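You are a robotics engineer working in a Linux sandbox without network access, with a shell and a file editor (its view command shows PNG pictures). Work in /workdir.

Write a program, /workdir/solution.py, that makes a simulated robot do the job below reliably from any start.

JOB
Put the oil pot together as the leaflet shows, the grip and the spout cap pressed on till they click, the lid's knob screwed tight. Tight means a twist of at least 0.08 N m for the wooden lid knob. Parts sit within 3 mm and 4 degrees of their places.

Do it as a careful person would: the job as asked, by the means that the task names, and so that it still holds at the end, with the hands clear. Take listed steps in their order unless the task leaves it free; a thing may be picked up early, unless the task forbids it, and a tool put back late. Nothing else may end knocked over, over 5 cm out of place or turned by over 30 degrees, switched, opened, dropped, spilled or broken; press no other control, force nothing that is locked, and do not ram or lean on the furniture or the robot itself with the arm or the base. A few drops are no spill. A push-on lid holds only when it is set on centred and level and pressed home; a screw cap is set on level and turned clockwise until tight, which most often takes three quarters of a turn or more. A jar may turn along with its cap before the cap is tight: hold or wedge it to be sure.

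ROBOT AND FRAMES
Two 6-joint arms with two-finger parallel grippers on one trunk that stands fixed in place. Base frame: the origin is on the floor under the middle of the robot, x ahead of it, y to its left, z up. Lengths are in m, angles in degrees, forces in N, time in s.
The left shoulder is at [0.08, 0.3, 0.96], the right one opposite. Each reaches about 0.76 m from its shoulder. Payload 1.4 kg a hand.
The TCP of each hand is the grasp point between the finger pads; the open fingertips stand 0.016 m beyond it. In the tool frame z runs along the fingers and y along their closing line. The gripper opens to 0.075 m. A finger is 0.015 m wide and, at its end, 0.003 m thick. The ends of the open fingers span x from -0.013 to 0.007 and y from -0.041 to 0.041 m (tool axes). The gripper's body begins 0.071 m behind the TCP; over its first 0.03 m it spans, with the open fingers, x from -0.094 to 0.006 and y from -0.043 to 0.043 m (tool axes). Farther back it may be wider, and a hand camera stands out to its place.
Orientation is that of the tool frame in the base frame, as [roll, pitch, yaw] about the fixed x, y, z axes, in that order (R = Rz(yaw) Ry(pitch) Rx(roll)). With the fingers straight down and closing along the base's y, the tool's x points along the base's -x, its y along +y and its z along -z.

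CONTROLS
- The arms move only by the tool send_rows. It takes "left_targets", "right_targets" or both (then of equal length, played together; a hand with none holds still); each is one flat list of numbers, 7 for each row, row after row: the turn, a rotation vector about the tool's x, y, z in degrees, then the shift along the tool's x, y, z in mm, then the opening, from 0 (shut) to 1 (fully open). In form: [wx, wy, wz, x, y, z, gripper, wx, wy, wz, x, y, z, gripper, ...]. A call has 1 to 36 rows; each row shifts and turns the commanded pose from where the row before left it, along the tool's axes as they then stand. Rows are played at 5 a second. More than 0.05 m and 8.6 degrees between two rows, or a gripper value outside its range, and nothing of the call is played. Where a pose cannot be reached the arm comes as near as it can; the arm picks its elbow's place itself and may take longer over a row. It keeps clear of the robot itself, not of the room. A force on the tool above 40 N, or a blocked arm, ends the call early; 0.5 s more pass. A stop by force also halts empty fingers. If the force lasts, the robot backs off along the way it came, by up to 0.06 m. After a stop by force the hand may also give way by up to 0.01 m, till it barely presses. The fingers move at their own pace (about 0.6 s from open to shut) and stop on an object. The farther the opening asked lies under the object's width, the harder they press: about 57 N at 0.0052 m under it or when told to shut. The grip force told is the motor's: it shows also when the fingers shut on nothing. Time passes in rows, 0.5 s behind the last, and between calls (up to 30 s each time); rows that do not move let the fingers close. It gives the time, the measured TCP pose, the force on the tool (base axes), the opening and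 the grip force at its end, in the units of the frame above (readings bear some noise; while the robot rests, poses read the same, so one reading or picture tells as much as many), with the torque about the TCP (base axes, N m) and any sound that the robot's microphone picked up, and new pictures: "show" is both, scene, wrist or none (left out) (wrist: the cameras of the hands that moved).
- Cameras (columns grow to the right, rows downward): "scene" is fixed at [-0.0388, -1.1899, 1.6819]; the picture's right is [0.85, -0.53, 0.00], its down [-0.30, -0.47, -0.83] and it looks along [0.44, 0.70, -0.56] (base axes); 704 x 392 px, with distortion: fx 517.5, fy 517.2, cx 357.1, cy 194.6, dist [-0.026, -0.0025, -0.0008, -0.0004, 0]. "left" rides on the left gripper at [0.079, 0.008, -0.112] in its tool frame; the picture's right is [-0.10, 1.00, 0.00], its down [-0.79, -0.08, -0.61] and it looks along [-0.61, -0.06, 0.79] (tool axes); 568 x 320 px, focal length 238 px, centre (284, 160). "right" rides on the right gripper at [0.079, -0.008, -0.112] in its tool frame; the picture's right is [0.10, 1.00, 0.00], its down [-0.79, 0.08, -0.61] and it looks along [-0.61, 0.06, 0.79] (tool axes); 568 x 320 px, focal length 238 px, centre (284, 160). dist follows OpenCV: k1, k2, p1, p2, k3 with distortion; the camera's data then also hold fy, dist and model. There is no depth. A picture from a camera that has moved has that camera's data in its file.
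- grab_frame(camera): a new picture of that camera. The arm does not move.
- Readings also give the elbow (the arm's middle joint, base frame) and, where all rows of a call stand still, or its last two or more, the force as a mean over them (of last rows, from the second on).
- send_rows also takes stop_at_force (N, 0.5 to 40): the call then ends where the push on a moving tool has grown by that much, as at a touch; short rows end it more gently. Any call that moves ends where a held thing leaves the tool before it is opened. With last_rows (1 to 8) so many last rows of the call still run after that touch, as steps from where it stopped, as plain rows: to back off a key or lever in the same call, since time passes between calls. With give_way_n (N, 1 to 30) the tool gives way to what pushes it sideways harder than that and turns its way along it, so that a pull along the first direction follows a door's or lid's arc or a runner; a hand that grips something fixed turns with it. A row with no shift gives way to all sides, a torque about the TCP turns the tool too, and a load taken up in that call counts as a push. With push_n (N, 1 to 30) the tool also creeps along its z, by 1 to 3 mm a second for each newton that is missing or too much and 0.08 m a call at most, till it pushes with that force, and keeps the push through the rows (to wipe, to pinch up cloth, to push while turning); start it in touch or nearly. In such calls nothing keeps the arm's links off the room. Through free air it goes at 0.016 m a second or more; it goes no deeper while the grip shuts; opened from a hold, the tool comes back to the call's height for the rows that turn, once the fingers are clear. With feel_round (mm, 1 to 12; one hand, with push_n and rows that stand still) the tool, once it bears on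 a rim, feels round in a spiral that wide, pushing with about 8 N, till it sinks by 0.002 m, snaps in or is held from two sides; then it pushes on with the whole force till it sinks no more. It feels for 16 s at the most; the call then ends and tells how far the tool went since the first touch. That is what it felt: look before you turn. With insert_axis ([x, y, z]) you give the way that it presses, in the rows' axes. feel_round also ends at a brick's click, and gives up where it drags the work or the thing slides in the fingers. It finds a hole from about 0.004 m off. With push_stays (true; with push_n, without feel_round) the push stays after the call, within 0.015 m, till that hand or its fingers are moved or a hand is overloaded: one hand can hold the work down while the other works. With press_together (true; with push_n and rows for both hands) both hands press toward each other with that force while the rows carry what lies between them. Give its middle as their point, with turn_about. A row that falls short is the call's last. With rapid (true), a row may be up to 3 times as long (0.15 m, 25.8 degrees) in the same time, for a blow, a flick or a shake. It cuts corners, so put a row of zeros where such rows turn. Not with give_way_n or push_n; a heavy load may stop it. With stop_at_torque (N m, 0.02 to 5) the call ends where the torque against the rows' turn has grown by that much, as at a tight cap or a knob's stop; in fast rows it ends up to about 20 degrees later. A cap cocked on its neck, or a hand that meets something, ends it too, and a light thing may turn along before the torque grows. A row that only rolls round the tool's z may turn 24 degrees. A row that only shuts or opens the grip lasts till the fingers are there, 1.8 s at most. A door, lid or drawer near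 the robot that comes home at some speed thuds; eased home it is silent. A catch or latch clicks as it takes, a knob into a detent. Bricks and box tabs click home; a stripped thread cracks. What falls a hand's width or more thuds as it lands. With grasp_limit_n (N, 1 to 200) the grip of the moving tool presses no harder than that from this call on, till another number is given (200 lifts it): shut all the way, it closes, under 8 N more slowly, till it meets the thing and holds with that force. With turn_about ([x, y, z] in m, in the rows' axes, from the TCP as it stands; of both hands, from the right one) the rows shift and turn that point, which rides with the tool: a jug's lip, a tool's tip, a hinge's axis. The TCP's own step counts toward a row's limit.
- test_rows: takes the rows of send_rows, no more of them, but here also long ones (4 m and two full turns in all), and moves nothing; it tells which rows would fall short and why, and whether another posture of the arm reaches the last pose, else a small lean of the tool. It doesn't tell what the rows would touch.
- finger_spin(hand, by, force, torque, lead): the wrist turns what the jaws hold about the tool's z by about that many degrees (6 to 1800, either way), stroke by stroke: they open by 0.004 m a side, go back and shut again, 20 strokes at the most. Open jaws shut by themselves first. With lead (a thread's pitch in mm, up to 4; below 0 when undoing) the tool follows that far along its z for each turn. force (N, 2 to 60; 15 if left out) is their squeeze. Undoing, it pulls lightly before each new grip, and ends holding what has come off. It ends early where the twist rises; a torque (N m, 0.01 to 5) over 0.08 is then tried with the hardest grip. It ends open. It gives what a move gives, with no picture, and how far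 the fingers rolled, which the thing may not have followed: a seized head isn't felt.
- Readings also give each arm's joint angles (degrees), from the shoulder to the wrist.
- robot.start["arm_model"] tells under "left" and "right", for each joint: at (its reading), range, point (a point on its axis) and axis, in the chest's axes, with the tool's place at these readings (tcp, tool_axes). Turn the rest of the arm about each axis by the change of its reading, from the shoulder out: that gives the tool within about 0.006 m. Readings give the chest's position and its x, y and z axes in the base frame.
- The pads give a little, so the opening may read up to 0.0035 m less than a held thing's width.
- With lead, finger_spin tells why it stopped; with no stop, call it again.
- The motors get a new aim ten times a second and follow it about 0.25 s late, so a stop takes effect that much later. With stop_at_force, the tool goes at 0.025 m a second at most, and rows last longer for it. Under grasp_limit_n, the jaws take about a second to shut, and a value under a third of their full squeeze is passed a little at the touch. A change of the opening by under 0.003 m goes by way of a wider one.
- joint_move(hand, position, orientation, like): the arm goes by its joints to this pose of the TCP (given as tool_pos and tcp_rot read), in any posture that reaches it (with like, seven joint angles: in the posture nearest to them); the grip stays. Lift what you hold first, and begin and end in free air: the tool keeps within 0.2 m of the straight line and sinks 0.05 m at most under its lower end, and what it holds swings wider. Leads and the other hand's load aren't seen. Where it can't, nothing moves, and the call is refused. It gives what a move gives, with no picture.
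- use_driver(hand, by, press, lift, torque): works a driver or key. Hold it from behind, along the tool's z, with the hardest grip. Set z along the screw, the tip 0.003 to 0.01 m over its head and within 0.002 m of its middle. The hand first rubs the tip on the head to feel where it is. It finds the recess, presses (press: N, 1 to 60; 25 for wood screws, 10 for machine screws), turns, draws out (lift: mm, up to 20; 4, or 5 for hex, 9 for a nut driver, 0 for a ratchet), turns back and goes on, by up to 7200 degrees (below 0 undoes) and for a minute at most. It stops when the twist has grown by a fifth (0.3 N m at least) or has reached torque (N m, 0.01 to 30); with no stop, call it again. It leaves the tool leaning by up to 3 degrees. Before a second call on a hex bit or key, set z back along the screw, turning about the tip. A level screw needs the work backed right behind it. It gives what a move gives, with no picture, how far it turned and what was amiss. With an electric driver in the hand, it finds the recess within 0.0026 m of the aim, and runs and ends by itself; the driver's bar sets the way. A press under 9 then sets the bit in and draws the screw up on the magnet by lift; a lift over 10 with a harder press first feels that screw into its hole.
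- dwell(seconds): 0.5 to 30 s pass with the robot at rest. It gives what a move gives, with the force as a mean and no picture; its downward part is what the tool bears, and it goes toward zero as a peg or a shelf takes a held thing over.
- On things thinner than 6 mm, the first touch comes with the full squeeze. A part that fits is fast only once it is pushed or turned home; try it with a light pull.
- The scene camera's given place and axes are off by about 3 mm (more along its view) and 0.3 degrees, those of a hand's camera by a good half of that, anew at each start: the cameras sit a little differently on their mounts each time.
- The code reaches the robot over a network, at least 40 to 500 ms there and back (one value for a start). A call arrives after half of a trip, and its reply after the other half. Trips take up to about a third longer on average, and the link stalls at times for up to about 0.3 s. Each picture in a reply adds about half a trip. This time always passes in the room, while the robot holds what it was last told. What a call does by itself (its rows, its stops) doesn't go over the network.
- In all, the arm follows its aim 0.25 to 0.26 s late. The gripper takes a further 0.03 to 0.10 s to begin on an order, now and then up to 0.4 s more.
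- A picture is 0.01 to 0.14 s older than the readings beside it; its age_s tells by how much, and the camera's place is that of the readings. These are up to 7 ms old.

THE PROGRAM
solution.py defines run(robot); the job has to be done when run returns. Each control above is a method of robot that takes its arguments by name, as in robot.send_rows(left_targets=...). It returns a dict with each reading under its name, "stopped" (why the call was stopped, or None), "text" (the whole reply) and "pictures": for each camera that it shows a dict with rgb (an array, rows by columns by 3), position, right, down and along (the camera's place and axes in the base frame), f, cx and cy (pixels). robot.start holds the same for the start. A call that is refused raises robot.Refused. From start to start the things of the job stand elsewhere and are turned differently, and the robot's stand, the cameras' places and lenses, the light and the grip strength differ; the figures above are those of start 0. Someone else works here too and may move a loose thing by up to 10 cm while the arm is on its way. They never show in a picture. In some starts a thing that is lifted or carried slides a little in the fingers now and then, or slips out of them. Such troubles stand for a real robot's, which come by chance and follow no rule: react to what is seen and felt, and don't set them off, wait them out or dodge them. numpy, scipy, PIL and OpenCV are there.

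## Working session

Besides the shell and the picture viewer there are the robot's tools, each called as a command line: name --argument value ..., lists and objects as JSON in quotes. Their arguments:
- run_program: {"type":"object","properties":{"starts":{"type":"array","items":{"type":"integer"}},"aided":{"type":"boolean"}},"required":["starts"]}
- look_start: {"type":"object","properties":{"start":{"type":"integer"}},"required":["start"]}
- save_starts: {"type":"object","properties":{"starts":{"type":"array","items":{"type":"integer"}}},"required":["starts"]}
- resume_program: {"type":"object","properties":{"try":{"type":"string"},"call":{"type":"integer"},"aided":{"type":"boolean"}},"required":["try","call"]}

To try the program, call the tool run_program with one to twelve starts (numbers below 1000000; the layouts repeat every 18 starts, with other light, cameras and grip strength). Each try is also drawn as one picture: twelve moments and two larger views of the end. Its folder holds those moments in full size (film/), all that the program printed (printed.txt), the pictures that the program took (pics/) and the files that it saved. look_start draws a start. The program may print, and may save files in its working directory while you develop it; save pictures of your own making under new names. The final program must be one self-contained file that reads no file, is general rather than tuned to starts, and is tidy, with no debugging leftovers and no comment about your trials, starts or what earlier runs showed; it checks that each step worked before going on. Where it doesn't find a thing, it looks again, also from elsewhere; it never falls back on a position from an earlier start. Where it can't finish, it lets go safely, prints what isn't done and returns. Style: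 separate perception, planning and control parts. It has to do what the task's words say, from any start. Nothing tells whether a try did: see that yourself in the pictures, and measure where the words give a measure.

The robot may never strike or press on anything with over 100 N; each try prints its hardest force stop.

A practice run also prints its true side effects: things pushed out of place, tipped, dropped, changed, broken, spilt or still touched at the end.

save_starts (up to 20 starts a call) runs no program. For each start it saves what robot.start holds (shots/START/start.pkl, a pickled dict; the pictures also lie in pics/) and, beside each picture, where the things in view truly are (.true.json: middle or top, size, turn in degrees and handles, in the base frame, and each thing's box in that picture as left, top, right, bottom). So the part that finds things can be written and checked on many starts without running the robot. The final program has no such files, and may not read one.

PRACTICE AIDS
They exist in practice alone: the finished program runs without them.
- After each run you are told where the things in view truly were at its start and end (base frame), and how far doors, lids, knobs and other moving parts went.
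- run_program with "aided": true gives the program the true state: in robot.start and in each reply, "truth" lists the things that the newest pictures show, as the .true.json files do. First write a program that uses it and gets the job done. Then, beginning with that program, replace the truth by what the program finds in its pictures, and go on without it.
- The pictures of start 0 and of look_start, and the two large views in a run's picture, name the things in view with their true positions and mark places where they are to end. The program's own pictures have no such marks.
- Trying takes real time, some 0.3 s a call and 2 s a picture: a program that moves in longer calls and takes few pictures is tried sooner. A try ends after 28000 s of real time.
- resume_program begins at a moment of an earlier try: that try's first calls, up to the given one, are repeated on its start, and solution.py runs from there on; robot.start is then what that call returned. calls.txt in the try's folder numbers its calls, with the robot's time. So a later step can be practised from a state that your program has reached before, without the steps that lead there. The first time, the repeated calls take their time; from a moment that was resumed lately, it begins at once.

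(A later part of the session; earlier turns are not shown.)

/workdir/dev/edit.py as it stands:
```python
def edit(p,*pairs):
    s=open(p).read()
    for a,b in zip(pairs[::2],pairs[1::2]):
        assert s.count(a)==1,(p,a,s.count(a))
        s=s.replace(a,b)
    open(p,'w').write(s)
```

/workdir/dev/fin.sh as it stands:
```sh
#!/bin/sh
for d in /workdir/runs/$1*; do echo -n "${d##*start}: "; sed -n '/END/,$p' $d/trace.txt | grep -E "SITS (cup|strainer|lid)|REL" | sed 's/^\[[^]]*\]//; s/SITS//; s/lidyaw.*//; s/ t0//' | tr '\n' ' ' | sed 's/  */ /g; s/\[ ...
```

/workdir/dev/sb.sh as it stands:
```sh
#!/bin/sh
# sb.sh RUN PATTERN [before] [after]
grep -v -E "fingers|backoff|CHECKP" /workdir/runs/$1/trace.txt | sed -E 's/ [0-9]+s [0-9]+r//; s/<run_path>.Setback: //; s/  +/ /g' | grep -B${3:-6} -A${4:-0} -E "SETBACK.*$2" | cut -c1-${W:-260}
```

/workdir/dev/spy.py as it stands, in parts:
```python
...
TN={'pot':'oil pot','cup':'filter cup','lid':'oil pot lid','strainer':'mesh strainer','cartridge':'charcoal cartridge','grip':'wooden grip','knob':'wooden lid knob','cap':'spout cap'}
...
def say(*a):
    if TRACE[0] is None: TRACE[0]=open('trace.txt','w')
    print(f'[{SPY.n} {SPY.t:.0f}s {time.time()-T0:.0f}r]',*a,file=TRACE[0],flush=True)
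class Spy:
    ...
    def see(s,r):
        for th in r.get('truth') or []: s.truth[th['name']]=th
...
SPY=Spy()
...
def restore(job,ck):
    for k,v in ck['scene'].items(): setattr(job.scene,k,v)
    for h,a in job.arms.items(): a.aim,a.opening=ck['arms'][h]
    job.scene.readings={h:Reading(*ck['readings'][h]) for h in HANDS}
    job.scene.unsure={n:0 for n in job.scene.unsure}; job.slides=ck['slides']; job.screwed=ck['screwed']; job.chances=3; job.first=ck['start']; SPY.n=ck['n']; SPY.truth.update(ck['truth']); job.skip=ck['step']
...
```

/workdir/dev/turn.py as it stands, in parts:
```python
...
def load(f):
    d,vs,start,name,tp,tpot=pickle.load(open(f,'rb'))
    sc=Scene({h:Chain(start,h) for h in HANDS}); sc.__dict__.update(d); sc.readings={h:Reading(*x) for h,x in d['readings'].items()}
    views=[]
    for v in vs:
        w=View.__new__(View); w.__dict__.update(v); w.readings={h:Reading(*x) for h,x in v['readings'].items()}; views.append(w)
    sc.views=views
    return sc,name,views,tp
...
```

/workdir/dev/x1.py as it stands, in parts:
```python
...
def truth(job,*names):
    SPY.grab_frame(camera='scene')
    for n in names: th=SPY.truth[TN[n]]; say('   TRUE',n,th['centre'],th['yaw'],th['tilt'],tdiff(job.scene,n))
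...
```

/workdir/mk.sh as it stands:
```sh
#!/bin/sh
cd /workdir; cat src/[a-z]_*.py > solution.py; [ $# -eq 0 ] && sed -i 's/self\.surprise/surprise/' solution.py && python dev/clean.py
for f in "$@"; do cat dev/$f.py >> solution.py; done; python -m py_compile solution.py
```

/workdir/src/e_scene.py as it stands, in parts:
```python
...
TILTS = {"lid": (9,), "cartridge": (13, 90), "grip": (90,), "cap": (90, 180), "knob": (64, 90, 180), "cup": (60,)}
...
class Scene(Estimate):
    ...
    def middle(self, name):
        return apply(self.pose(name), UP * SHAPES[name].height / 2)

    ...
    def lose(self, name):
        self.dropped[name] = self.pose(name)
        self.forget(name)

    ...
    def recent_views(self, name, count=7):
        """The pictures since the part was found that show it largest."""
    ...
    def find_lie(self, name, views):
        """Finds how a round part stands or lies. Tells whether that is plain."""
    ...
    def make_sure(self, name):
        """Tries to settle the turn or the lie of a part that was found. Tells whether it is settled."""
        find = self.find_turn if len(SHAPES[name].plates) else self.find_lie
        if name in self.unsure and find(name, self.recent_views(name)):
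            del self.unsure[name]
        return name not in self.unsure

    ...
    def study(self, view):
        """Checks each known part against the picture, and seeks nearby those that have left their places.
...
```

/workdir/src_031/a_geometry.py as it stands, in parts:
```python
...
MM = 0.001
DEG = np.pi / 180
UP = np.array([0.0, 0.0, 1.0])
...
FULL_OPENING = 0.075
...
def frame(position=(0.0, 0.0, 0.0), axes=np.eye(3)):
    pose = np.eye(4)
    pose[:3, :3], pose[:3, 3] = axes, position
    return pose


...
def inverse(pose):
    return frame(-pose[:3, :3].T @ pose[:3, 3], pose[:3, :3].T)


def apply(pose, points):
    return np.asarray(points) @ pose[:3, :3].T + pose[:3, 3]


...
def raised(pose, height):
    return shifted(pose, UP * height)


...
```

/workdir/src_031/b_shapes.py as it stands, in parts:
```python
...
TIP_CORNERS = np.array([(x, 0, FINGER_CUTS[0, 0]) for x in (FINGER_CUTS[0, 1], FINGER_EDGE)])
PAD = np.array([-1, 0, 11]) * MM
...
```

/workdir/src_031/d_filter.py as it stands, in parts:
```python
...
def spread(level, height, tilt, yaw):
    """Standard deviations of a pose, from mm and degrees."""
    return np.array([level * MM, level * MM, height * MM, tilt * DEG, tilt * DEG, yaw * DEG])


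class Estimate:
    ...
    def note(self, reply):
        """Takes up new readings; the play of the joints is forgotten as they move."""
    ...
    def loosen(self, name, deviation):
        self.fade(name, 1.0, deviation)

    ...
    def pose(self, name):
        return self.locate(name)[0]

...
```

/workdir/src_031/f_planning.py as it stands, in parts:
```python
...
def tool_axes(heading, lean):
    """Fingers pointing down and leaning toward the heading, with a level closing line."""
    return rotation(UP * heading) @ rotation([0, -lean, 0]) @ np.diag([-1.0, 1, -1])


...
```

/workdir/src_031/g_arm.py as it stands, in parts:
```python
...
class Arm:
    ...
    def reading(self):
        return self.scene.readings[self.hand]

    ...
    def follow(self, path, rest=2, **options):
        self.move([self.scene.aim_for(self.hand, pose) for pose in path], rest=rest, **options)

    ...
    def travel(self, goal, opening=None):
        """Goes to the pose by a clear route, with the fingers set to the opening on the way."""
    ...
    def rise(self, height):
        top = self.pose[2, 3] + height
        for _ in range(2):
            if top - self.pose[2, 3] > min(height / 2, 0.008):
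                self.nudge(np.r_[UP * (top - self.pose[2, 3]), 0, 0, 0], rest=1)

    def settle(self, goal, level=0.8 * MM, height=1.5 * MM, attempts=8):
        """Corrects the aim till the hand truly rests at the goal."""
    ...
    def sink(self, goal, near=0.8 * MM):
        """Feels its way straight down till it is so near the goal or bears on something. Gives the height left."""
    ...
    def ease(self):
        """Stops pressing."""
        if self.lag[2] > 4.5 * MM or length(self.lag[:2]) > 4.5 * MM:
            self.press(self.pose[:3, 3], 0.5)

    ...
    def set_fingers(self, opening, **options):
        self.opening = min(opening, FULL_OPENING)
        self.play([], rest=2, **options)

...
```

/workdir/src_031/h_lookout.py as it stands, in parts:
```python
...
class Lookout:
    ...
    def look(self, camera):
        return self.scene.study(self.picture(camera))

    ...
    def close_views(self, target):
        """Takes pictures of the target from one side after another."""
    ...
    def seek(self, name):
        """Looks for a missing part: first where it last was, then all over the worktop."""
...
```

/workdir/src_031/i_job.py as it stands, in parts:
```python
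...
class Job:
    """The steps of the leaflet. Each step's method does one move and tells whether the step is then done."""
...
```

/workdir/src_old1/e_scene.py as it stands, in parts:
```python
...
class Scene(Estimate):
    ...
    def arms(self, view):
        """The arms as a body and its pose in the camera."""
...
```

run_program --starts '[4,10,11,100,125,142,209,210,230,236,238,241]' --aided true

```text
start 4: the program ran to its end; ended at 1007 s after 543 calls; force stops 0; side effects: none; picture: runs/033_start4/film.png
truly, at the start (base frame, m): oil pot middle [0.462, -0.133, 0.838], turned 178.0 degrees; filter cup middle [0.504, 0.034, 0.827], turned -70.0 degrees; charcoal cartridge middle [0.505, -0.393, 0.809], turned -114.0 degrees; mesh strainer middle [0.497, -0.269, 0.8], turned -90.0 degrees; oil pot lid middle [0.453, 0.342, 0.805], turned -108.0 degrees; wooden lid knob middle [0.47, -0.458, 0.801], turned 145.0 degrees; wooden grip middle [0.368, 0.081, 0.821], turned 137.0 degrees; spout cap middle [0.396, 0.009, 0.797], turned -163.0 degrees; green prep board middle [0.47, -0.064, 0.784], turned -90.0 degrees; white bowl with a dark rim middle [0.68, 0.2, 0.81], turned -90.0 degrees
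truly, at the end (base frame, m): oil pot middle [0.464, -0.133, 0.838], turned 178.0 degrees; filter cup middle [0.47, -0.133, 0.871], turned -74.0 degrees; mesh strainer middle [0.469, -0.12, 0.9], turned 179.0 degrees; oil pot lid middle [0.47, -0.132, 0.924], turned 55.0 degrees; wooden lid knob middle [0.47, -0.132, 0.945], turned 86.0 degrees; wooden grip middle [0.374, -0.13, 0.843], turned 111.0 degrees; chilli middle [0.645, -0.35, 0.813], turned -96.0 degrees; right knob of the stove middle [0.625, 0.55, 0.832], turned to 0.0 degrees (shut 0.0, open 160.0); green prep board middle [0.471, -0.064, 0.784], turned -90.0 degrees; chilli middle [0.685, -0.35, 0.812], turned -82.0 degrees
truly, parts that move: right knob of the stove turns from 0 (shut) to 160 (open) degrees: 0 at the start, 0 to 0 on the way, 0 at the end; top drawer slides from 0 (shut) to 475 (open) mm: 0 at the start, 0 to 0 on the way, 0 at the end; second drawer slides from 0 (shut) to 475 (open) mm: 0 at the start, 0 to 0 on the way, 0 at the end; dry goods cupboard door turns from 0 (shut) to 108 (open) degrees: 0 at the start, 0 to 0 on the way, 0 at the end; third drawer slides from 0 (shut) to 475 (open) mm: 0 at the start, 0 to 0 on the way, 0 at the end
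Done: find the parts.
Done: put the grip on.
Done: put the cap on.
Done: put the cup on.
Done: put the cartridge on.
Done: put the strainer on.
Done: put the lid on.
Done: put the knob on.
Done: screw the knob tight.
Done: set the strainer and the lid straight.
The oil pot is put together.

start 10: the program ran to its end; ended at 1079 s after 525 calls; force stops 0; side effects: none; picture: runs/033_start10/film.png
truly, at the start (base frame, m): oil pot middle [0.578, -0.061, 0.838], turned 100.0 degrees; filter cup middle [0.541, 0.193, 0.827], turned -174.0 degrees; charcoal cartridge middle [0.437, -0.463, 0.806], turned 19.0 degrees; mesh strainer middle [0.562, -0.397, 0.8], turned 16.0 degrees; oil pot lid middle [0.52, 0.361, 0.804], turned 75.0 degrees; wooden lid knob middle [0.421, -0.215, 0.801], turned 102.0 degrees; wooden grip middle [0.543, -0.241, 0.821], turned -11.0 degrees; spout cap middle [0.391, -0.065, 0.791], turned 90.0 degrees
truly, at the end (base frame, m): oil pot middle [0.578, -0.061, 0.838], turned 101.0 degrees; filter cup middle [0.581, -0.067, 0.871], turned 158.0 degrees; mesh strainer middle [0.595, -0.066, 0.9], turned 100.0 degrees; oil pot lid middle [0.581, -0.069, 0.924], turned -12.0 degrees; wooden lid knob middle [0.581, -0.069, 0.945], turned 123.0 degrees; spout cap middle [0.595, -0.151, 0.879], turned 4.0 degrees
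truly, parts that move: right knob of the stove turns from 0 (shut) to 160 (open) degrees: 0 at the start, 0 to 0 on the way, 0 at the end; top drawer slides from 0 (shut) to 475 (open) mm: 0 at the start, 0 to 0 on the way, 0 at the end; dry goods cupboard door turns from 0 (shut) to 108 (open) degrees: 0 at the start, 0 to 0 on the way, 0 at the end; second drawer slides from 0 (shut) to 475 (open) mm: 0 at the start, 0 to 0 on the way, 0 at the end; third drawer slides from 0 (shut) to 475 (open) mm: 0 at the start, 0 to 0 on the way, 0 at the end; right pan cupboard door turns from 0 (shut) to 108 (open) degrees: 0 at the start, 0 to 0 on the way, 0 at the end
Done: find the parts.
Done: put the grip on.
Done: put the cap on.
Done: put the cup on.
Done: put the cartridge on.
Done: put the strainer on.
Done: put the lid on.
Setback: the knob does not go in.
Done: put the knob on.
Done: screw the knob tight.
Done: set the strainer and the lid straight.
The oil pot is put together.

start 11: the program ran to its end; ended at 993 s after 566 calls; force stops 0; side effects: none; picture: runs/033_start11/film.png
truly, at the start (base frame, m): oil pot middle [0.55, -0.007, 0.838], turned -90.0 degrees; filter cup middle [0.559, 0.195, 0.827], turned -90.0 degrees; charcoal cartridge middle [0.429, -0.212, 0.809], turned 175.0 degrees; mesh strainer middle [0.549, -0.205, 0.8], turned -90.0 degrees; oil pot lid middle [0.465, 0.392, 0.805], turned -68.0 degrees; wooden lid knob middle [0.568, -0.422, 0.795], turned 153.0 degrees; wooden grip middle [0.436, 0.057, 0.821], turned 72.0 degrees; spout cap middle [0.396, -0.002, 0.789], turned -60.0 degrees; chilli middle [0.695, -0.3, 0.813], turned -96.0 degrees; green prep board middle [0.52, 0.0, 0.784], turned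 -90.0 degrees; chilli middle [0.735, -0.3, 0.812], turned -82.0 degrees; garlic bulb middle [0.8, -0.25, 0.828], turned -90.0 degrees; wooden board middle [0.8, -0.295, 0.791], turned 0.0 degrees; dry goods cupboard door middle [0.419, -0.246, 0.448], turned to 0.0 degrees (shut 0.0, open 108.0)
truly, at the end (base frame, m): oil pot middle [0.55, -0.006, 0.838], turned -90.0 degrees; filter cup middle [0.55, 0.001, 0.871], turned -123.0 degrees; mesh strainer middle [0.537, 0.0, 0.9], turned -89.0 degrees; oil pot lid middle [0.551, 0.0, 0.924], turned -145.0 degrees; wooden lid knob middle [0.551, 0.0, 0.945], turned -105.0 degrees; wooden grip middle [0.551, -0.096, 0.843], turned 42.0 degrees; spout cap middle [0.55, 0.085, 0.879], turned -35.0 degrees
truly, parts that move: dry goods cupboard door turns from 0 (shut) to 108 (open) degrees: 0 at the start, 0 to 0 on the way, 0 at the end; right knob of the stove turns from 0 (shut) to 160 (open) degrees: 0 at the start, 0 to 0 on the way, 0 at the end; top drawer slides from 0 (shut) to 475 (open) mm: 0 at the start, 0 to 0 on the way, 0 at the end; second drawer slides from 0 (shut) to 475 (open) mm: 0 at the start, 0 to 0 on the way, 0 at the end; third drawer slides from 0 (shut) to 475 (open) mm: 0 at the start, 0 to 0 on the way, 0 at the end; right pan cupboard door turns from 0 (shut) to 108 (open) degrees: 0 at the start, 0 to 0 on the way, 0 at the end
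Done: find the parts.
Done: put the grip on.
Done: put the cap on.
Done: put the cup on.
Done: put the cartridge on.
Done: put the strainer on.
Setback: stopped in row 11 (left hand): the held thing left the tool; the commanded pose is now the measured one.
Done: put the lid on.
Done: put the knob on.
Done: screw the knob tight.
Done: set the strainer and the lid straight.
The oil pot is put together.

start 100: the program ran to its end; ended at 1038 s after 559 calls; force stops 0; side effects: none; picture: runs/033_start100/film.png
truly, at the start (base frame, m): oil pot middle [0.578, -0.061, 0.838], turned 100.0 degrees; filter cup middle [0.541, 0.193, 0.827], turned -174.0 degrees; charcoal cartridge middle [0.437, -0.463, 0.806], turned 19.0 degrees; mesh strainer middle [0.562, -0.397, 0.8], turned 16.0 degrees; oil pot lid middle [0.52, 0.361, 0.804], turned 75.0 degrees; wooden lid knob middle [0.421, -0.215, 0.801], turned 102.0 degrees; wooden grip middle [0.543, -0.241, 0.821], turned -11.0 degrees; spout cap middle [0.391, -0.065, 0.791], turned 90.0 degrees
truly, at the end (base frame, m): oil pot middle [0.579, -0.061, 0.838], turned 102.0 degrees; filter cup middle [0.579, -0.068, 0.871], turned 164.0 degrees; mesh strainer middle [0.592, -0.064, 0.9], turned 103.0 degrees; oil pot lid middle [0.58, -0.067, 0.924], turned -28.0 degrees; wooden lid knob middle [0.58, -0.067, 0.945], turned 83.0 degrees; wooden grip middle [0.56, 0.027, 0.843], turned -12.0 degrees; spout cap middle [0.598, -0.15, 0.879], turned 3.0 degrees
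truly, parts that move: right knob of the stove turns from 0 (shut) to 160 (open) degrees: 0 at the start, 0 to 0 on the way, 0 at the end; top drawer slides from 0 (shut) to 475 (open) mm: 0 at the start, 0 to 0 on the way, 0 at the end; dry goods cupboard door turns from 0 (shut) to 108 (open) degrees: 0 at the start, 0 to 0 on the way, 0 at the end; second drawer slides from 0 (shut) to 475 (open) mm: 0 at the start, 0 to 0 on the way, 0 at the end; third drawer slides from 0 (shut) to 475 (open) mm: 0 at the start, 0 to 0 on the way, 0 at the end
Done: find the parts.
Done: put the grip on.
Done: put the cap on.
Done: put the cup on.
Done: put the cartridge on.
Done: put the strainer on.
Done: put the lid on.
Setback: the knob does not go in.
Done: put the knob on.
Done: screw the knob tight.
Done: set the strainer and the lid straight.
The oil pot is put together.

start 125: the program ran to its end; ended at 941 s after 455 calls; force stops 0; side effects: none; picture: runs/033_start125/film.png
truly, at the start (base frame, m): oil pot middle [0.432, -0.102, 0.838], turned -3.0 degrees; filter cup middle [0.51, 0.095, 0.827], turned -90.0 degrees; charcoal cartridge middle [0.545, -0.515, 0.806], turned 34.0 degrees; mesh strainer middle [0.516, -0.276, 0.8], turned 16.0 degrees; oil pot lid middle [0.538, 0.252, 0.805], turned 173.0 degrees; wooden lid knob middle [0.395, -0.478, 0.801], turned 8.0 degrees; wooden grip middle [0.365, -0.255, 0.821], turned 113.0 degrees; spout cap middle [0.406, 0.085, 0.797], turned 121.0 degrees; green prep board middle [0.47, -0.1, 0.784], turned -90.0 degrees
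truly, at the end (base frame, m): oil pot middle [0.432, -0.102, 0.838], turned -3.0 degrees; filter cup middle [0.423, -0.102, 0.871], turned -128.0 degrees; mesh strainer middle [0.424, -0.115, 0.9], turned -3.0 degrees; oil pot lid middle [0.425, -0.102, 0.924], turned 120.0 degrees; wooden lid knob middle [0.425, -0.102, 0.945], turned 44.0 degrees; wooden grip middle [0.522, -0.106, 0.843], turned 99.0 degrees; right knob of the stove middle [0.625, 0.5, 0.832], turned to 0.0 degrees (shut 0.0, open 160.0); green prep board middle [0.47, -0.1, 0.784], turned -90.0 degrees; chilli middle [0.645, -0.4, 0.813], turned -96.0 degrees; chilli middle [0.685, -0.4, 0.812], turned -82.0 degrees
truly, parts that move: right knob of the stove turns from 0 (shut) to 160 (open) degrees: 0 at the start, 0 to 0 on the way, 0 at the end; top drawer slides from 0 (shut) to 475 (open) mm: 0 at the start, 0 to 0 on the way, 0 at the end; dry goods cupboard door turns from 0 (shut) to 108 (open) degrees: 0 at the start, 0 to 0 on the way, 0 at the end; second drawer slides from 0 (shut) to 475 (open) mm: 0 at the start, 0 to 0 on the way, 0 at the end; third drawer slides from 0 (shut) to 475 (open) mm: 0 at the start, 0 to 0 on the way, 0 at the end
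Done: find the parts.
Done: put the grip on.
Done: put the cap on.
Done: put the cup on.
Done: put the cartridge on.
Done: put the strainer on.
Done: put the lid on.
Done: put the knob on.
Done: screw the knob tight.
Done: set the strainer and the lid straight.
The oil pot is put together.

start 142: the program ran to its end; ended at 1150 s after 586 calls; force stops 0; side effects: none; picture: runs/033_start142/film.png
truly, at the start (base frame, m): oil pot middle [0.541, 0.034, 0.838], turned -85.0 degrees; filter cup middle [0.397, 0.166, 0.827], turned -4.0 degrees; charcoal cartridge middle [0.368, -0.319, 0.809], turned 173.0 degrees; mesh strainer middle [0.498, -0.217, 0.8], turned -90.0 degrees; oil pot lid middle [0.427, 0.322, 0.805], turned -90.0 degrees; wooden lid knob middle [0.374, -0.24, 0.801], turned 79.0 degrees; wooden grip middle [0.522, 0.326, 0.821], turned 48.0 degrees; spout cap middle [0.374, -0.031, 0.797], turned 176.0 degrees; chilli middle [0.645, -0.3, 0.813], turned -96.0 degrees; chilli middle [0.685, -0.3, 0.812], turned -82.0 degrees; green prep board middle [0.47, -0.013, 0.784], turned -90.0 degrees; garlic bulb middle [0.75, -0.25, 0.828], turned -90.0 degrees; wooden board middle [0.75, -0.295, 0.791], turned 0.0 degrees; oil pot leaflet middle [0.715, -0.005, 0.9], turned -90.0 degrees; dry goods cupboard door middle [0.369, -0.246, 0.448], turned to 0.0 degrees (shut 0.0, open 108.0); ginger root middle [0.84, -0.295, 0.816], turned -70.0 degrees
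truly, at the end (base frame, m): oil pot middle [0.541, 0.034, 0.838], turned -85.0 degrees; filter cup middle [0.541, 0.04, 0.871], turned 24.0 degrees; mesh strainer middle [0.527, 0.039, 0.9], turned -84.0 degrees; oil pot lid middle [0.54, 0.041, 0.924], turned -130.0 degrees; wooden lid knob middle [0.54, 0.041, 0.945], turned 93.0 degrees; wooden grip middle [0.548, -0.056, 0.843], turned 47.0 degrees; chilli middle [0.645, -0.3, 0.813], turned -96.0 degrees; right knob of the stove middle [0.625, 0.6, 0.832], turned to 0.0 degrees (shut 0.0, open 160.0)
truly, parts that move: dry goods cupboard door turns from 0 (shut) to 108 (open) degrees: 0 at the start, 0 to 0 on the way, 0 at the end; right knob of the stove turns from 0 (shut) to 160 (open) degrees: 0 at the start, 0 to 0 on the way, 0 at the end; top drawer slides from 0 (shut) to 475 (open) mm: 0 at the start, 0 to 0 on the way, 0 at the end; second drawer slides from 0 (shut) to 475 (open) mm: 0 at the start, 0 to 0 on the way, 0 at the end
Done: find the parts.
Done: put the grip on.
Done: put the cap on.
Setback: the cup is not where it was.
Done: put the cup on.
Setback: the cartridge does not go in.
Done: put the cartridge on.
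Done: put the strainer on.
Done: put the lid on.
Done: put the knob on.
Done: screw the knob tight.
Done: set the strainer and the lid straight.
The oil pot is put together.

start 209: the program ran to its end; ended at 1023 s after 572 calls; force stops 0; side effects: none; picture: runs/033_start209/film.png
truly, at the start (base frame, m): oil pot middle [0.55, -0.007, 0.838], turned -90.0 degrees; filter cup middle [0.559, 0.195, 0.827], turned -90.0 degrees; charcoal cartridge middle [0.429, -0.212, 0.809], turned 175.0 degrees; mesh strainer middle [0.549, -0.205, 0.8], turned -90.0 degrees; oil pot lid middle [0.465, 0.392, 0.805], turned -68.0 degrees; wooden lid knob middle [0.568, -0.422, 0.795], turned 153.0 degrees; wooden grip middle [0.436, 0.057, 0.821], turned 72.0 degrees; spout cap middle [0.396, -0.002, 0.789], turned -60.0 degrees; chilli middle [0.695, -0.3, 0.813], turned -96.0 degrees; green prep board middle [0.52, 0.0, 0.784], turned -90.0 degrees; chilli middle [0.735, -0.3, 0.812], turned -82.0 degrees; wooden board middle [0.8, -0.295, 0.791], turned 0.0 degrees; dry goods cupboard door middle [0.419, -0.246, 0.448], turned to 0.0 degrees (shut 0.0, open 108.0)
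truly, at the end (base frame, m): oil pot middle [0.552, -0.007, 0.838], turned -90.0 degrees; filter cup middle [0.552, 0.002, 0.871], turned -120.0 degrees; mesh strainer middle [0.539, 0.001, 0.9], turned -89.0 degrees; oil pot lid middle [0.552, 0.0, 0.924], turned -123.0 degrees; wooden lid knob middle [0.552, 0.0, 0.945], turned -113.0 degrees; wooden grip middle [0.551, -0.097, 0.843], turned 42.0 degrees; spout cap middle [0.552, 0.084, 0.879], turned -36.0 degrees
truly, parts that move: dry goods cupboard door turns from 0 (shut) to 108 (open) degrees: 0 at the start, 0 to 0 on the way, 0 at the end; right knob of the stove turns from 0 (shut) to 160 (open) degrees: 0 at the start, 0 to 0 on the way, 0 at the end; top drawer slides from 0 (shut) to 475 (open) mm: 0 at the start, 0 to 0 on the way, 0 at the end; second drawer slides from 0 (shut) to 475 (open) mm: 0 at the start, 0 to 0 on the way, 0 at the end; third drawer slides from 0 (shut) to 475 (open) mm: 0 at the start, 0 to 0 on the way, 0 at the end; right pan cupboard door turns from 0 (shut) to 108 (open) degrees: 0 at the start, 0 to 0 on the way, 0 at the end
Done: find the parts.
Done: put the grip on.
Done: put the cap on.
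Done: put the cup on.
Setback: stopped in row 12 (right hand): the held thing left the tool; the commanded pose is now the measured one.
Done: put the cartridge on.
Done: put the strainer on.
Setback: stopped in row 1 (left hand): the held thing left the tool; the commanded pose is now the measured one.
Done: put the lid on.
Done: put the knob on.
Done: screw the knob tight.
Done: set the strainer and the lid straight.
The oil pot is put together.

start 210: the program ran to its end; ended at 984 s after 516 calls; force stops 0; side effects: none; picture: runs/033_start210/film.png
truly, at the start (base frame, m): oil pot middle [0.5, -0.107, 0.838], turned -90.0 degrees; filter cup middle [0.51, 0.095, 0.827], turned -90.0 degrees; charcoal cartridge middle [0.526, -0.468, 0.809], turned 108.0 degrees; mesh strainer middle [0.481, -0.322, 0.8], turned 19.0 degrees; oil pot lid middle [0.39, 0.267, 0.805], turned 63.0 degrees; wooden lid knob middle [0.393, -0.485, 0.801], turned -4.0 degrees; wooden grip middle [0.411, 0.158, 0.821], turned 51.0 degrees; spout cap middle [0.414, 0.097, 0.797], turned -32.0 degrees; green prep board middle [0.47, -0.1, 0.784], turned -90.0 degrees; right knob of the stove middle [0.625, 0.5, 0.832], turned to 0.0 degrees (shut 0.0, open 160.0)
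truly, at the end (base frame, m): oil pot middle [0.5, -0.107, 0.838], turned -90.0 degrees; filter cup middle [0.501, -0.1, 0.871], turned -115.0 degrees; mesh strainer middle [0.487, -0.101, 0.9], turned -90.0 degrees; oil pot lid middle [0.5, -0.101, 0.924], turned 32.0 degrees; wooden lid knob middle [0.5, -0.101, 0.945], turned 52.0 degrees; wooden grip middle [0.501, -0.197, 0.843], turned 12.0 degrees; spout cap middle [0.5, -0.016, 0.879], turned -67.0 degrees; right knob of the stove middle [0.625, 0.5, 0.832], turned to 0.0 degrees (shut 0.0, open 160.0); green prep board middle [0.47, -0.1, 0.784], turned -90.0 degrees; chilli middle [0.645, -0.4, 0.813], turned -96.0 degrees; chilli middle [0.685, -0.4, 0.812], turned -82.0 degrees
truly, parts that move: right knob of the stove turns from 0 (shut) to 160 (open) degrees: 0 at the start, 0 to 0 on the way, 0 at the end; top drawer slides from 0 (shut) to 475 (open) mm: 0 at the start, 0 to 0 on the way, 0 at the end; second drawer slides from 0 (shut) to 475 (open) mm: 0 at the start, 0 to 0 on the way, 0 at the end; third drawer slides from 0 (shut) to 475 (open) mm: 0 at the start, 0 to 0 on the way, 0 at the end; dry goods cupboard door turns from 0 (shut) to 108 (open) degrees: 0 at the start, 0 to 0 on the way, 0 at the end; right pan cupboard door turns from 0 (shut) to 108 (open) degrees: 0 at the start, 0 to 0 on the way, 0 at the end
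Done: find the parts.
Done: put the grip on.
Done: put the cap on.
Setback: the fingers missed the cup.
Done: put the cup on.
Done: put the cartridge on.
Done: put the strainer on.
Done: put the lid on.
Done: put the knob on.
Done: screw the knob tight.
Done: set the strainer and the lid straight.
The oil pot is put together.

start 230: the program ran to its end; ended at 905 s after 455 calls; force stops 0; side effects: none; picture: runs/033_start230/film.png
truly, at the start (base frame, m): oil pot middle [0.503, 0.005, 0.838], turned -90.0 degrees; filter cup middle [0.512, 0.207, 0.827], turned -90.0 degrees; charcoal cartridge middle [0.395, -0.04, 0.809], turned 4.0 degrees; mesh strainer middle [0.498, -0.189, 0.8], turned 5.0 degrees; oil pot lid middle [0.471, 0.386, 0.805], turned 158.0 degrees; wooden lid knob middle [0.379, -0.19, 0.801], turned -168.0 degrees; wooden grip middle [0.422, 0.175, 0.821], turned -172.0 degrees; spout cap middle [0.398, -0.259, 0.797], turned 171.0 degrees; chilli middle [0.645, -0.3, 0.813], turned -96.0 degrees; chilli middle [0.685, -0.3, 0.812], turned -82.0 degrees; green prep board middle [0.473, 0.012, 0.784], turned -90.0 degrees; garlic bulb middle [0.75, -0.25, 0.828], turned -90.0 degrees; wooden board middle [0.75, -0.295, 0.791], turned 0.0 degrees; oil pot leaflet middle [0.715, -0.005, 0.9], turned -90.0 degrees; dry goods cupboard door middle [0.369, -0.246, 0.448], turned to 0.0 degrees (shut 0.0, open 108.0); ginger root middle [0.84, -0.295, 0.816], turned -70.0 degrees
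truly, at the end (base frame, m): oil pot middle [0.502, 0.006, 0.838], turned -92.0 degrees; filter cup middle [0.503, 0.013, 0.871], turned -117.0 degrees; mesh strainer middle [0.489, 0.013, 0.9], turned -91.0 degrees; oil pot lid middle [0.501, 0.013, 0.924], turned 102.0 degrees; wooden lid knob middle [0.501, 0.013, 0.945], turned -169.0 degrees; wooden grip middle [0.498, -0.084, 0.843], turned 161.0 degrees; spout cap middle [0.505, 0.097, 0.879], turned -179.0 degrees; chilli middle [0.645, -0.3, 0.813], turned -96.0 degrees; right knob of the stove middle [0.625, 0.6, 0.832], turned to 0.0 degrees (shut 0.0, open 160.0); chilli middle [0.685, -0.3, 0.812], turned -82.0 degrees
truly, parts that move: dry goods cupboard door turns from 0 (shut) to 108 (open) degrees: 0 at the start, 0 to 0 on the way, 0 at the end; right knob of the stove turns from 0 (shut) to 160 (open) degrees: 0 at the start, 0 to 0 on the way, 0 at the end; top drawer slides from 0 (shut) to 475 (open) mm: 0 at the start, 0 to 0 on the way, 0 at the end; second drawer slides from 0 (shut) to 475 (open) mm: 0 at the start, 0 to 0 on the way, 0 at the end
Done: find the parts.
Done: put the grip on.
Done: put the cap on.
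Done: put the cup on.
Done: put the cartridge on.
Done: put the strainer on.
Done: put the lid on.
Done: put the knob on.
Done: screw the knob tight.
Done: set the strainer and the lid straight.
The oil pot is put together.

start 236: the program ran to its end; ended at 946 s after 483 calls; force stops 0; side effects: none; picture: runs/033_start236/film.png
truly, at the start (base frame, m): oil pot middle [0.434, -0.001, 0.838], turned -19.0 degrees; filter cup middle [0.46, 0.195, 0.827], turned -90.0 degrees; charcoal cartridge middle [0.447, -0.331, 0.809], turned -90.0 degrees; mesh strainer middle [0.447, -0.205, 0.8], turned -90.0 degrees; oil pot lid middle [0.367, 0.41, 0.804], turned 23.0 degrees; wooden lid knob middle [0.33, -0.391, 0.801], turned 49.0 degrees; spout cap middle [0.322, 0.182, 0.797], turned -132.0 degrees; chilli middle [0.595, -0.3, 0.813], turned -96.0 degrees; chilli middle [0.635, -0.3, 0.812], turned -82.0 degrees; garlic bulb middle [0.7, -0.25, 0.828], turned -90.0 degrees; wooden board middle [0.7, -0.295, 0.791], turned 0.0 degrees; green prep board middle [0.42, 0.0, 0.784], turned -90.0 degrees; oil pot leaflet middle [0.665, -0.005, 0.9], turned -90.0 degrees; ginger root middle [0.79, -0.295, 0.816], turned -70.0 degrees; white bowl with a dark rim middle [0.63, 0.25, 0.81], turned -90.0 degrees; dry goods cupboard door middle [0.319, -0.246, 0.448], turned to 0.0 degrees (shut 0.0, open 108.0)
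truly, at the end (base frame, m): oil pot middle [0.434, -0.002, 0.838], turned -20.0 degrees; filter cup middle [0.427, 0.001, 0.871], turned -109.0 degrees; mesh strainer middle [0.423, -0.011, 0.9], turned -18.0 degrees; oil pot lid middle [0.427, 0.001, 0.924], turned -82.0 degrees; wooden lid knob middle [0.427, 0.001, 0.945], turned 106.0 degrees; wooden grip middle [0.519, -0.032, 0.843], turned -147.0 degrees; spout cap middle [0.348, 0.029, 0.879], turned -144.0 degrees; chilli middle [0.595, -0.3, 0.813], turned -96.0 degrees; right knob of the stove middle [0.575, 0.6, 0.832], turned to 0.0 degrees (shut 0.0, open 160.0); chilli middle [0.635, -0.3, 0.812], turned -82.0 degrees; white bowl with a dark rim middle [0.63, 0.25, 0.81], turned -90.0 degrees
truly, parts that move: dry goods cupboard door turns from 0 (shut) to 108 (open) degrees: 0 at the start, 0 to 0 on the way, 0 at the end; top drawer slides from 0 (shut) to 475 (open) mm: 0 at the start, 0 to 0 on the way, 0 at the end; right knob of the stove turns from 0 (shut) to 160 (open) degrees: 0 at the start, 0 to 0 on the way, 0 at the end; second drawer slides from 0 (shut) to 475 (open) mm: 0 at the start, 0 to 0 on the way, 0 at the end; third drawer slides from 0 (shut) to 475 (open) mm: 0 at the start, 0 to 0 on the way, 0 at the end
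Done: find the parts.
Done: put the grip on.
Done: put the cap on.
Done: put the cup on.
Done: put the cartridge on.
Done: put the strainer on.
Done: put the lid on.
Done: put the knob on.
Done: screw the knob tight.
Done: set the strainer and the lid straight.
The oil pot is put together.

start 238: the program ran to its end; ended at 1065 s after 606 calls; force stops 0; side effects: none; picture: runs/033_start238/film.png
truly, at the start (base frame, m): oil pot middle [0.462, -0.133, 0.838], turned 178.0 degrees; filter cup middle [0.504, 0.034, 0.827], turned -70.0 degrees; charcoal cartridge middle [0.505, -0.393, 0.809], turned -114.0 degrees; mesh strainer middle [0.497, -0.269, 0.8], turned -90.0 degrees; oil pot lid middle [0.453, 0.342, 0.805], turned -108.0 degrees; wooden lid knob middle [0.47, -0.458, 0.801], turned 145.0 degrees; wooden grip middle [0.368, 0.081, 0.821], turned 137.0 degrees; spout cap middle [0.396, 0.009, 0.797], turned -163.0 degrees; white bowl with a dark rim middle [0.68, 0.2, 0.81], turned -90.0 degrees; top drawer middle [0.571, 0.131, 0.672], slid to 0.0 (shut 0.0, open 0.475); right knob of the stove middle [0.625, 0.55, 0.832], turned to 0.0 degrees (shut 0.0, open 160.0); green prep board middle [0.47, -0.064, 0.784], turned -90.0 degrees; second drawer middle [0.571, 0.131, 0.553], slid to 0.0 (shut 0.0, open 0.475); saucepan middle [0.752, 0.426, 0.967], turned -125.0 degrees; right pan support middle [0.8, 0.494, 0.898], turned -90.0 degrees
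truly, at the end (base frame, m): oil pot middle [0.49, -0.148, 0.838], turned 176.0 degrees; filter cup middle [0.497, -0.148, 0.871], turned -112.0 degrees; mesh strainer middle [0.498, -0.134, 0.9], turned 173.0 degrees; oil pot lid middle [0.497, -0.148, 0.924], turned 144.0 degrees; wooden lid knob middle [0.497, -0.148, 0.945], turned 163.0 degrees; wooden grip middle [0.4, -0.142, 0.843], turned 79.0 degrees; spout cap middle [0.581, -0.154, 0.879], turned 175.0 degrees; chilli middle [0.645, -0.35, 0.813], turned -96.0 degrees; right knob of the stove middle [0.625, 0.55, 0.832], turned to 0.0 degrees (shut 0.0, open 160.0); green prep board middle [0.471, -0.064, 0.784], turned -90.0 degrees; chilli middle [0.685, -0.35, 0.812], turned -82.0 degrees
truly, parts that move: top drawer slides from 0 (shut) to 475 (open) mm: 0 at the start, 0 to 0 on the way, 0 at the end; right knob of the stove turns from 0 (shut) to 160 (open) degrees: 0 at the start, 0 to 0 on the way, 0 at the end; second drawer slides from 0 (shut) to 475 (open) mm: 0 at the start, 0 to 0 on the way, 0 at the end; third drawer slides from 0 (shut) to 475 (open) mm: 0 at the start, 0 to 0 on the way, 0 at the end; dry goods cupboard door turns from 0 (shut) to 108 (open) degrees: 0 at the start, 0 to 0 on the way, 0 at the end
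Done: find the parts.
Setback: the pot is not where it was.
Done: put the grip on.
Done: put the cap on.
Setback: the cup does not go in.
Setback: the cup does not go in.
Done: put the cup on.
Setback: stopped in row 9 (right hand): the held thing left the tool; the commanded pose is now the measured one.
Done: put the cartridge on.
Done: put the strainer on.
Done: put the lid on.
Done: put the knob on.
Done: screw the knob tight.
Done: set the strainer and the lid straight.
The oil pot is put together.

start 241: the program ran to its end; ended at 969 s after 480 calls; force stops 0; side effects: none; picture: runs/033_start241/film.png
truly, at the start (base frame, m): oil pot middle [0.5, 0.043, 0.838], turned -90.0 degrees; filter cup middle [0.53, 0.228, 0.827], turned 173.0 degrees; charcoal cartridge middle [0.501, -0.259, 0.809], turned 77.0 degrees; mesh strainer middle [0.497, -0.155, 0.8], turned -90.0 degrees; oil pot lid middle [0.42, 0.457, 0.805], turned 26.0 degrees; wooden lid knob middle [0.423, -0.316, 0.801], turned 170.0 degrees; wooden grip middle [0.396, -0.119, 0.821], turned -178.0 degrees; spout cap middle [0.384, -0.215, 0.797], turned 43.0 degrees; chilli middle [0.645, -0.25, 0.813], turned -96.0 degrees; chilli middle [0.685, -0.25, 0.812], turned -82.0 degrees; green prep board middle [0.47, 0.05, 0.784], turned -90.0 degrees; wooden board middle [0.75, -0.245, 0.791], turned 0.0 degrees; garlic bulb middle [0.75, -0.2, 0.828], turned -90.0 degrees; dry goods cupboard door middle [0.369, -0.196, 0.448], turned to 0.0 degrees (shut 0.0, open 108.0); ginger root middle [0.84, -0.245, 0.816], turned -70.0 degrees
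truly, at the end (base frame, m): oil pot middle [0.5, 0.043, 0.838], turned -90.0 degrees; filter cup middle [0.501, 0.049, 0.871], turned 140.0 degrees; mesh strainer middle [0.486, 0.049, 0.9], turned -91.0 degrees; oil pot lid middle [0.499, 0.049, 0.924], turned -70.0 degrees; wooden lid knob middle [0.499, 0.049, 0.945], turned -160.0 degrees; wooden grip middle [0.5, -0.047, 0.843], turned 165.0 degrees; spout cap middle [0.5, 0.134, 0.879], turned 80.0 degrees; chilli middle [0.645, -0.25, 0.813], turned -96.0 degrees; green prep board middle [0.47, 0.05, 0.784], turned -90.0 degrees
truly, parts that move: dry goods cupboard door turns from 0 (shut) to 108 (open) degrees: 0 at the start, 0 to 0 on the way, 0 at the end; right knob of the stove turns from 0 (shut) to 160 (open) degrees: 0 at the start, 0 to 0 on the way, 0 at the end; top drawer slides from 0 (shut) to 475 (open) mm: 0 at the start, 0 to 0 on the way, 0 at the end; second drawer slides from 0 (shut) to 475 (open) mm: 0 at the start, 0 to 0 on the way, 0 at the end
Done: find the parts.
Done: put the grip on.
Done: put the cap on.
Done: put the cup on.
Done: put the cartridge on.
Done: put the strainer on.
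Done: put the lid on.
Done: put the knob on.
Done: screw the knob tight.
Done: set the strainer and the lid straight.
The oil pot is put together.
```

```bash
cd /workdir; cat /tmp/st.py | head -30; sh dev/fin.sh 033 | sed -E 's/\[[^]]*\] TRUE/TRUE/g'; W=330 sh dev/sb.sh 033_start10 "knob does not" 5; W=330 sh dev/sb.sh 033_start100 "knob does not" 3;  W=330 sh dev/sb.sh 033_start210 "missed" 4; grep fingers runs/033_start210/trace.txt | head -12; W=330 sh dev/sb.sh 033_start142 "cartridge does" 3
```

```text
import re,glob,numpy as np
np.set_printoptions(suppress=True,precision=1,linewidth=200)
rows=[]
for f in sorted(glob.glob('/workdir/runs/0[12]*/trace.txt')):
    t=open(f).read()
    if 'END' not in t: continue
    t2=t[t.index('END'):]; d={}
    for n in ('cup','strainer','lid'):
        m=re.search(r'SITS '+n+r' \[([^\]]*)\] TRUE\[([^\]]*)\]',t2)
        if m: d[n]=[np.array(g.split(),float)[:2] for g in m.groups()]
    if len(d)==3 and np.linalg.norm(d['lid'][1])<8 and 'REL -10' in t2:
        N=np.linalg.norm
        rows.append((f.split('/')[3].replace('_start','_'),t.count('SLID True lid'),[N(d[n][1]) for n in d]+[N(d['strainer'][1]-d['cup'][1]),N(d['strainer'][1]-d['lid'][1])]+[N(d[n][0]) for n in d]+[N(d[n][0]-d[n][1]) for n in d]))
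A=np.array([r[2] for r in rows]); print(len(A),'true c s l | s-c s-l | est c s l | err c s l'); print(A.mean(0)); print(A.max(0))
for r in sorted(rows,key=lambda r:-r[2][1])[:9]: print(r[0],r[1],np.array(r[2]))
print('slid'); 
for r in rows:
    if r[1]: print(r[0],r[1],np.array(r[2]))
10:  cup TRUE[0.5 -1.8 0. ] strainer TRUE[-0.9 -2.2 0.1] y-1 lid TRUE[-1.4 -1.4 0.2] REL -1080 
100:  cup TRUE[0.2 1.5 0. ] strainer TRUE[1.1 1.4 0.1] y1 lid TRUE[0.9 0.3 0.2] REL -1080 
11:  cup TRUE[0. 0. 0.] strainer TRUE[0.8 0.5 0.1] y1 lid TRUE[1. 1. 0.2] REL -1080 
125:  cup TRUE[-2. -0.5 0. ] strainer TRUE[-0.3 0.1 0.1] y0 lid TRUE[0. -0.4 0.2] REL -1080 
142:  cup TRUE[1. 0.5 0. ] strainer TRUE[0.6 -0. 0.1] y1 lid TRUE[-0.1 -0.4 0.2] REL -1079 
209:  cup TRUE[-2. 0. 0.] strainer TRUE[-1.2 0.5 0.1] y1 lid TRUE[0. 0. 0.2] REL -1078 
210:  cup TRUE[0. 1. 0.] strainer TRUE[1. 0.5 0.1] y0 lid TRUE[1. 0. 0.2] REL -1080 
230:  cup TRUE[-0. 0.8 0. ] strainer TRUE[0.2 0.3 0.1] y1 lid TRUE[0. -1.2 0.2] REL -1079 
236:  cup TRUE[-0.6 0.4 0. ] strainer TRUE[-0.7 1.3 0.1] y2 lid TRUE[-0.6 0.4 0.2] REL -1080 
238:  cup TRUE[0. -0.5 0. ] strainer TRUE[0.7 -1. 0.1] y-3 lid TRUE[0. -0.5 0.2] REL -1081 
241:  cup TRUE[1. 1. 0.] strainer TRUE[1.2 -0.5 0.1] y-1 lid TRUE[1. -1. 0.2] REL -1080 
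4:  cup TRUE[1. -0.2 -0. ] strainer TRUE[2.2 0.3 0.1] y1 lid TRUE[1. -1.2 0.2] REL -1080 
[325] look 76 right cup+.73/30/.5/.1/19 grip-.12/7/.5/.8/-1 knob+.84/38/.9/1.0/0 cap+1.00/21/1.0/.1/43 lid-.84/154/1.0/1.0/184
[326] look 77 left pot?.33/9/.0/.0/-1 cup+.97/74/.9/.3/4 knob+.64/16/.8/.2/7 cap?.00/0/.2/.1/-1 lid+.51/49/1.0/1.0/3
[329] settle right [ 0.4 -0.1 2.2 0.1 -0.3 0.1]
[329] lined knob err[1.1 2.6 1.1] tilt 0.4/1 pot err[4.7 1.9 0. ] tilt 0.1/0 yaw -2.4 ['right', 'left']
[335] sink 6.7 -0.0,0.7,10.5 L-3 F4 | 0.2,0.3,8.8 L0 F-0 | 0.8,0.6,7.9 L4 F5 | 0.7,-0.2,7.7 L8 F1 | 0.8,-0.4,6.9 L11 F3 | 0.5,0.2,6.7 L14 F5
[337] SETBACK the knob does not go in
[327] settle right [ 0.4 -0.5 1.2 0. 0.1 -0.2]
[327] lined knob err[-0.8 0.4 0.1] tilt 0.2/0 pot err[-0.9 -0.2 -0.2] tilt 0.1/0 yaw -0.5 ['right', 'left']
[332] sink 6.3 0.3,0.8,8.5 L2 F-2 | 1.6,1.4,7.3 L5 F1 | 1.8,1.5,7.2 L8 F4 | 1.7,0.6,6.2 L11 F-3 | 1.6,1.1,6.3 L14 F1
[334] SETBACK the knob does not go in
[30 106s 189r]   fingers right 0.0 -> 26.5 36.5
[54 140s 264r]   fingers right 37.8 -> 37.7 0.0
[68 163s 289r]   fingers left 0.0 -> 20.6 36.7
[92 196s 356r]   fingers left 31.8 -> 31.3 0.0
[111 225s 395r]   fingers right 0.0 -> 7.6 39.9
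[112 226s 396r]   fingers right 17.5 -> 18.0 0.1
[112 226s 396r] SETBACK <run_path>.Setback: the fingers missed the cup
[136 296s 490r]   fingers right 0.0 -> 2.9 53.0
[165 334s 570r]   fingers right 11.5 -> 11.5 0.1
[180 362s 606r]   fingers right 0.0 -> 55.0 36.3
[211 403s 672r]   fingers right 59.8 -> 59.9 0.0
[225 431s 704r]   fingers right 0.0 -> 21.2 36.4
[176] settle right [-0. 0.1 0.2 -0.1 0. -0.1]
[176] lined cartridge err[4.4 1.1 0.2] tilt 0.1/0 pot err[ 3.5 1.6 -0. ] tilt 0.1/0 yaw 0.1 ['right', 'left']
[189] sink 10.2 0.1,0.9,37.3 L-5 F0 | 0.1,0.1,30.9 L-6 F1 | 0.2,-0.0,26.3 L-4 F0 | 0.5,0.2,21.3 L-3 F1 | -0.3,0.1,15.2 L-3 F0 | 0.8,-0.1,12.0 L-1 F-2 | 1.5,1.4,11.9 L5 F4 | 2.3,1.1,11.1 L11 F6 | 1.9,0.7,10.2 L15 F7
[191] SETBACK the cartridge does not go in
```

save_starts --starts '[241]'

```text
shots/241: start.pkl, pics/000_scene.true.json, pics/000_right.true.json, pics/000_left.true.json
```

```bash
cd /workdir && grep CHECKPOINT runs/033_start241/trace.txt; awk '$2>395 && $2<470' runs/031_start241/calls.txt | tr '\n' ';'; cat dev/resume.txt; cat dev/clean.py
```

```text
[18 50s 104r] CHECKPOINT step 1
[63 136s 240r] CHECKPOINT step 2
[107 219s 367r] CHECKPOINT step 3
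[145 278s 464r] CHECKPOINT step 4
[185 343s 580r] CHECKPOINT step 5
[223 418s 683r] CHECKPOINT step 6
[258 476s 761r] CHECKPOINT step 7
[291 540s 841r] CHECKPOINT step 8
[393 790s 1313r] CHECKPOINT step 9
[402 816s 1339r] CHECKPOINT slide
[443 892s 1441r] CHECKPOINT slide
[478 959s 1562r] CHECKPOINT step 10
205 395.9 s send_rows;206 396.0 s grab_frame;207 399.2 s send_rows;208 400.1 s send_rows;209 404.3 s send_rows;210 405.1 s send_rows;211 409.7 s send_rows;212 414.9 s send_rows;213 416.0 s send_rows;214 420.0 s send_rows;215 420.9 s send_rows;216 427.0 s send_rows;217 427.9 s send_rows;218 434.8 s send_rows;219 442.7 s send_rows;220 443.7 s send_rows;221 445.4 s send_rows;222 453.2 s send_rows;223 458.9 s send_rows;224 459.7 s send_rows;225 463.4 s send_rows;226 464.4 s send_rows;/workdir/runs/025_start209/ck_373.pkl
import sys; sys.path.insert(0,'/workdir/dev')
from edit import edit
edit('/workdir/solution.py','"pose joints opening force slack"','"pose joints opening slack"',
'''reply[hand + "_gripper_width"], np.array(reply.get(hand + "_mean force", reply[hand + "_force"])),
                   np.zeros(6))''','''reply[hand + "_gripper_width"], np.zeros(6))''')
```

```bash
cd /workdir && cp -r src src_033 && echo /workdir/runs/033_start241/ck_185.pkl > dev/resume.txt && cat > dev/exp.py <<'EOF'

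TILTS["strainer"]=(180,)
def tr():
    t=SPY.truth[TN['strainer']]; return t['centre'],t['tilt'],t['yaw'],t['foot_top_z']
def experiment(job):
    sc,lo=job.scene,job.lookout
    sc.lose('strainer')
    lo.seek('strainer')
    for v in itertools.islice(lo.close_views(sc.middle('strainer')),2): sc.study(v)
    sc.find_lie('strainer',sc.recent_views('strainer')); sc.make_sure('strainer')
    P=sc.pose('strainer'); say('POSE',P[:3,3]*1000,P[:3,1],tr())
    arm=job.arms['right']
    for mode in ('cone','tab'):
        P=sc.pose('strainer')
        heading=np.arctan2(P[1,1],P[0,1])
        axes=tool_axes(heading,10*DEG)
        point=apply(P,np.array([0,0,8] if mode=='cone' else [0,-72,24.7])*MM)
        tool=frame(point+UP*((PAD-TIP_CORNERS)@axes[2]).max()-axes@PAD,axes)
        op=0.075 if mode=='cone' else 0.038
        arm.travel(raised(tool,0.04),op)
        lo.look('right')
        tool=sc.pose('strainer')@inverse(P)@tool
        arm.follow([raised(tool,0.012)],stride=0.012)
        arm.settle(raised(tool,0.012))
        say('left',arm.sink(tool,0)); arm.ease()
        lo.look('right')
        arm.set_fingers(0.0,grasp_limit_n=15 if mode=='cone' else 40)
        lo.look('right'); say(mode,'closed',tr(),arm.pose[:3,3]*1000)
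        try: arm.rise(0.025)
        except Setback as e: say(e)
        lo.look('right'); lo.look('scene'); say(mode,'lifted',tr(),arm.reading.opening)
        arm.sink(tool); arm.set_fingers(op); arm.rise(0.05)
        sc.loosen('strainer',spread(3,0,0,3)); lo.look('right'); say(mode,'after',tr())
def run(robot):
    SPY.robot=robot; SPY.see(robot.start)
    ck=pickle.load(open(open('/workdir/dev/resume.txt').read().strip(),'rb')); SPY.start=ck['start']; job=Job(SPY); restore(job,ck)
    r=SPY.dwell(seconds=0.5); job.scene.note(r); job.step=5
    for a in job.arms.values(): a.aim=a.reading.pose; a.opening=FULL_OPENING
    try: experiment(job)
    except Exception: traceback.print_exc()
EOF
./mk.sh spy exp
```

```text
(no output)
```

resume_program --try "031_start241" --call 206 --aided true

```text
start 241: the program ran to its end; ended at 488 s after 63 calls; force stops 0; side effects: none; picture: runs/035_start241/film.png
truly, at the start (base frame, m): oil pot middle [0.5, 0.043, 0.838], turned -90.0 degrees; filter cup middle [0.53, 0.228, 0.827], turned 173.0 degrees; charcoal cartridge middle [0.501, -0.259, 0.809], turned 77.0 degrees; mesh strainer middle [0.497, -0.155, 0.8], turned -90.0 degrees; oil pot lid middle [0.42, 0.457, 0.805], turned 26.0 degrees; wooden lid knob middle [0.423, -0.316, 0.801], turned 170.0 degrees; wooden grip middle [0.396, -0.119, 0.821], turned -178.0 degrees; spout cap middle [0.384, -0.215, 0.797], turned 43.0 degrees; chilli middle [0.645, -0.25, 0.813], turned -96.0 degrees; chilli middle [0.685, -0.25, 0.812], turned -82.0 degrees; green prep board middle [0.47, 0.05, 0.784], turned -90.0 degrees; wooden board middle [0.75, -0.245, 0.791], turned 0.0 degrees; garlic bulb middle [0.75, -0.2, 0.828], turned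 -90.0 degrees; dry goods cupboard door middle [0.369, -0.196, 0.448], turned to 0.0 degrees (shut 0.0, open 108.0); ginger root middle [0.84, -0.245, 0.816], turned -70.0 degrees
truly, at the end (base frame, m): oil pot middle [0.5, 0.043, 0.838], turned -90.0 degrees; filter cup middle [0.499, 0.05, 0.871], turned 139.0 degrees; charcoal cartridge middle [0.498, 0.051, 0.857], turned 113.0 degrees; mesh strainer middle [0.443, -0.142, 0.8], turned 88.0 degrees; oil pot lid middle [0.42, 0.457, 0.805], turned 26.0 degrees; wooden lid knob middle [0.423, -0.316, 0.801], turned 170.0 degrees; wooden grip middle [0.5, -0.047, 0.843], turned 164.0 degrees; spout cap middle [0.5, 0.134, 0.879], turned 81.0 degrees; green prep board middle [0.47, 0.05, 0.784], turned -90.0 degrees; chilli middle [0.645, -0.25, 0.813], turned -96.0 degrees; chilli middle [0.685, -0.25, 0.812], turned -82.0 degrees; oil pot leaflet middle [0.715, 0.045, 0.9], turned -90.0 degrees; garlic bulb middle [0.75, -0.2, 0.828], turned -90.0 degrees; wooden board middle [0.75, -0.245, 0.791], turned 0.0 degrees; dry goods cupboard door middle [0.369, -0.196, 0.448], turned to 0.0 degrees (shut 0.0, open 108.0); white bowl with a dark rim middle [0.68, 0.3, 0.81], turned -90.0 degrees
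truly, parts that move: dry goods cupboard door turns from 0 (shut) to 108 (open) degrees: 0 at the start, 0 to 0 on the way, 0 at the end; right knob of the stove turns from 0 (shut) to 160 (open) degrees: 0 at the start, 0 to 0 on the way, 0 at the end; top drawer slides from 0 (shut) to 475 (open) mm: 0 at the start, 0 to 0 on the way, 0 at the end; second drawer slides from 0 (shut) to 475 (open) mm: 0 at the start, 0 to 0 on the way, 0 at the end; third drawer slides from 0 (shut) to 475 (open) mm: 0 at the start, 0 to 0 on the way, 0 at the end
```

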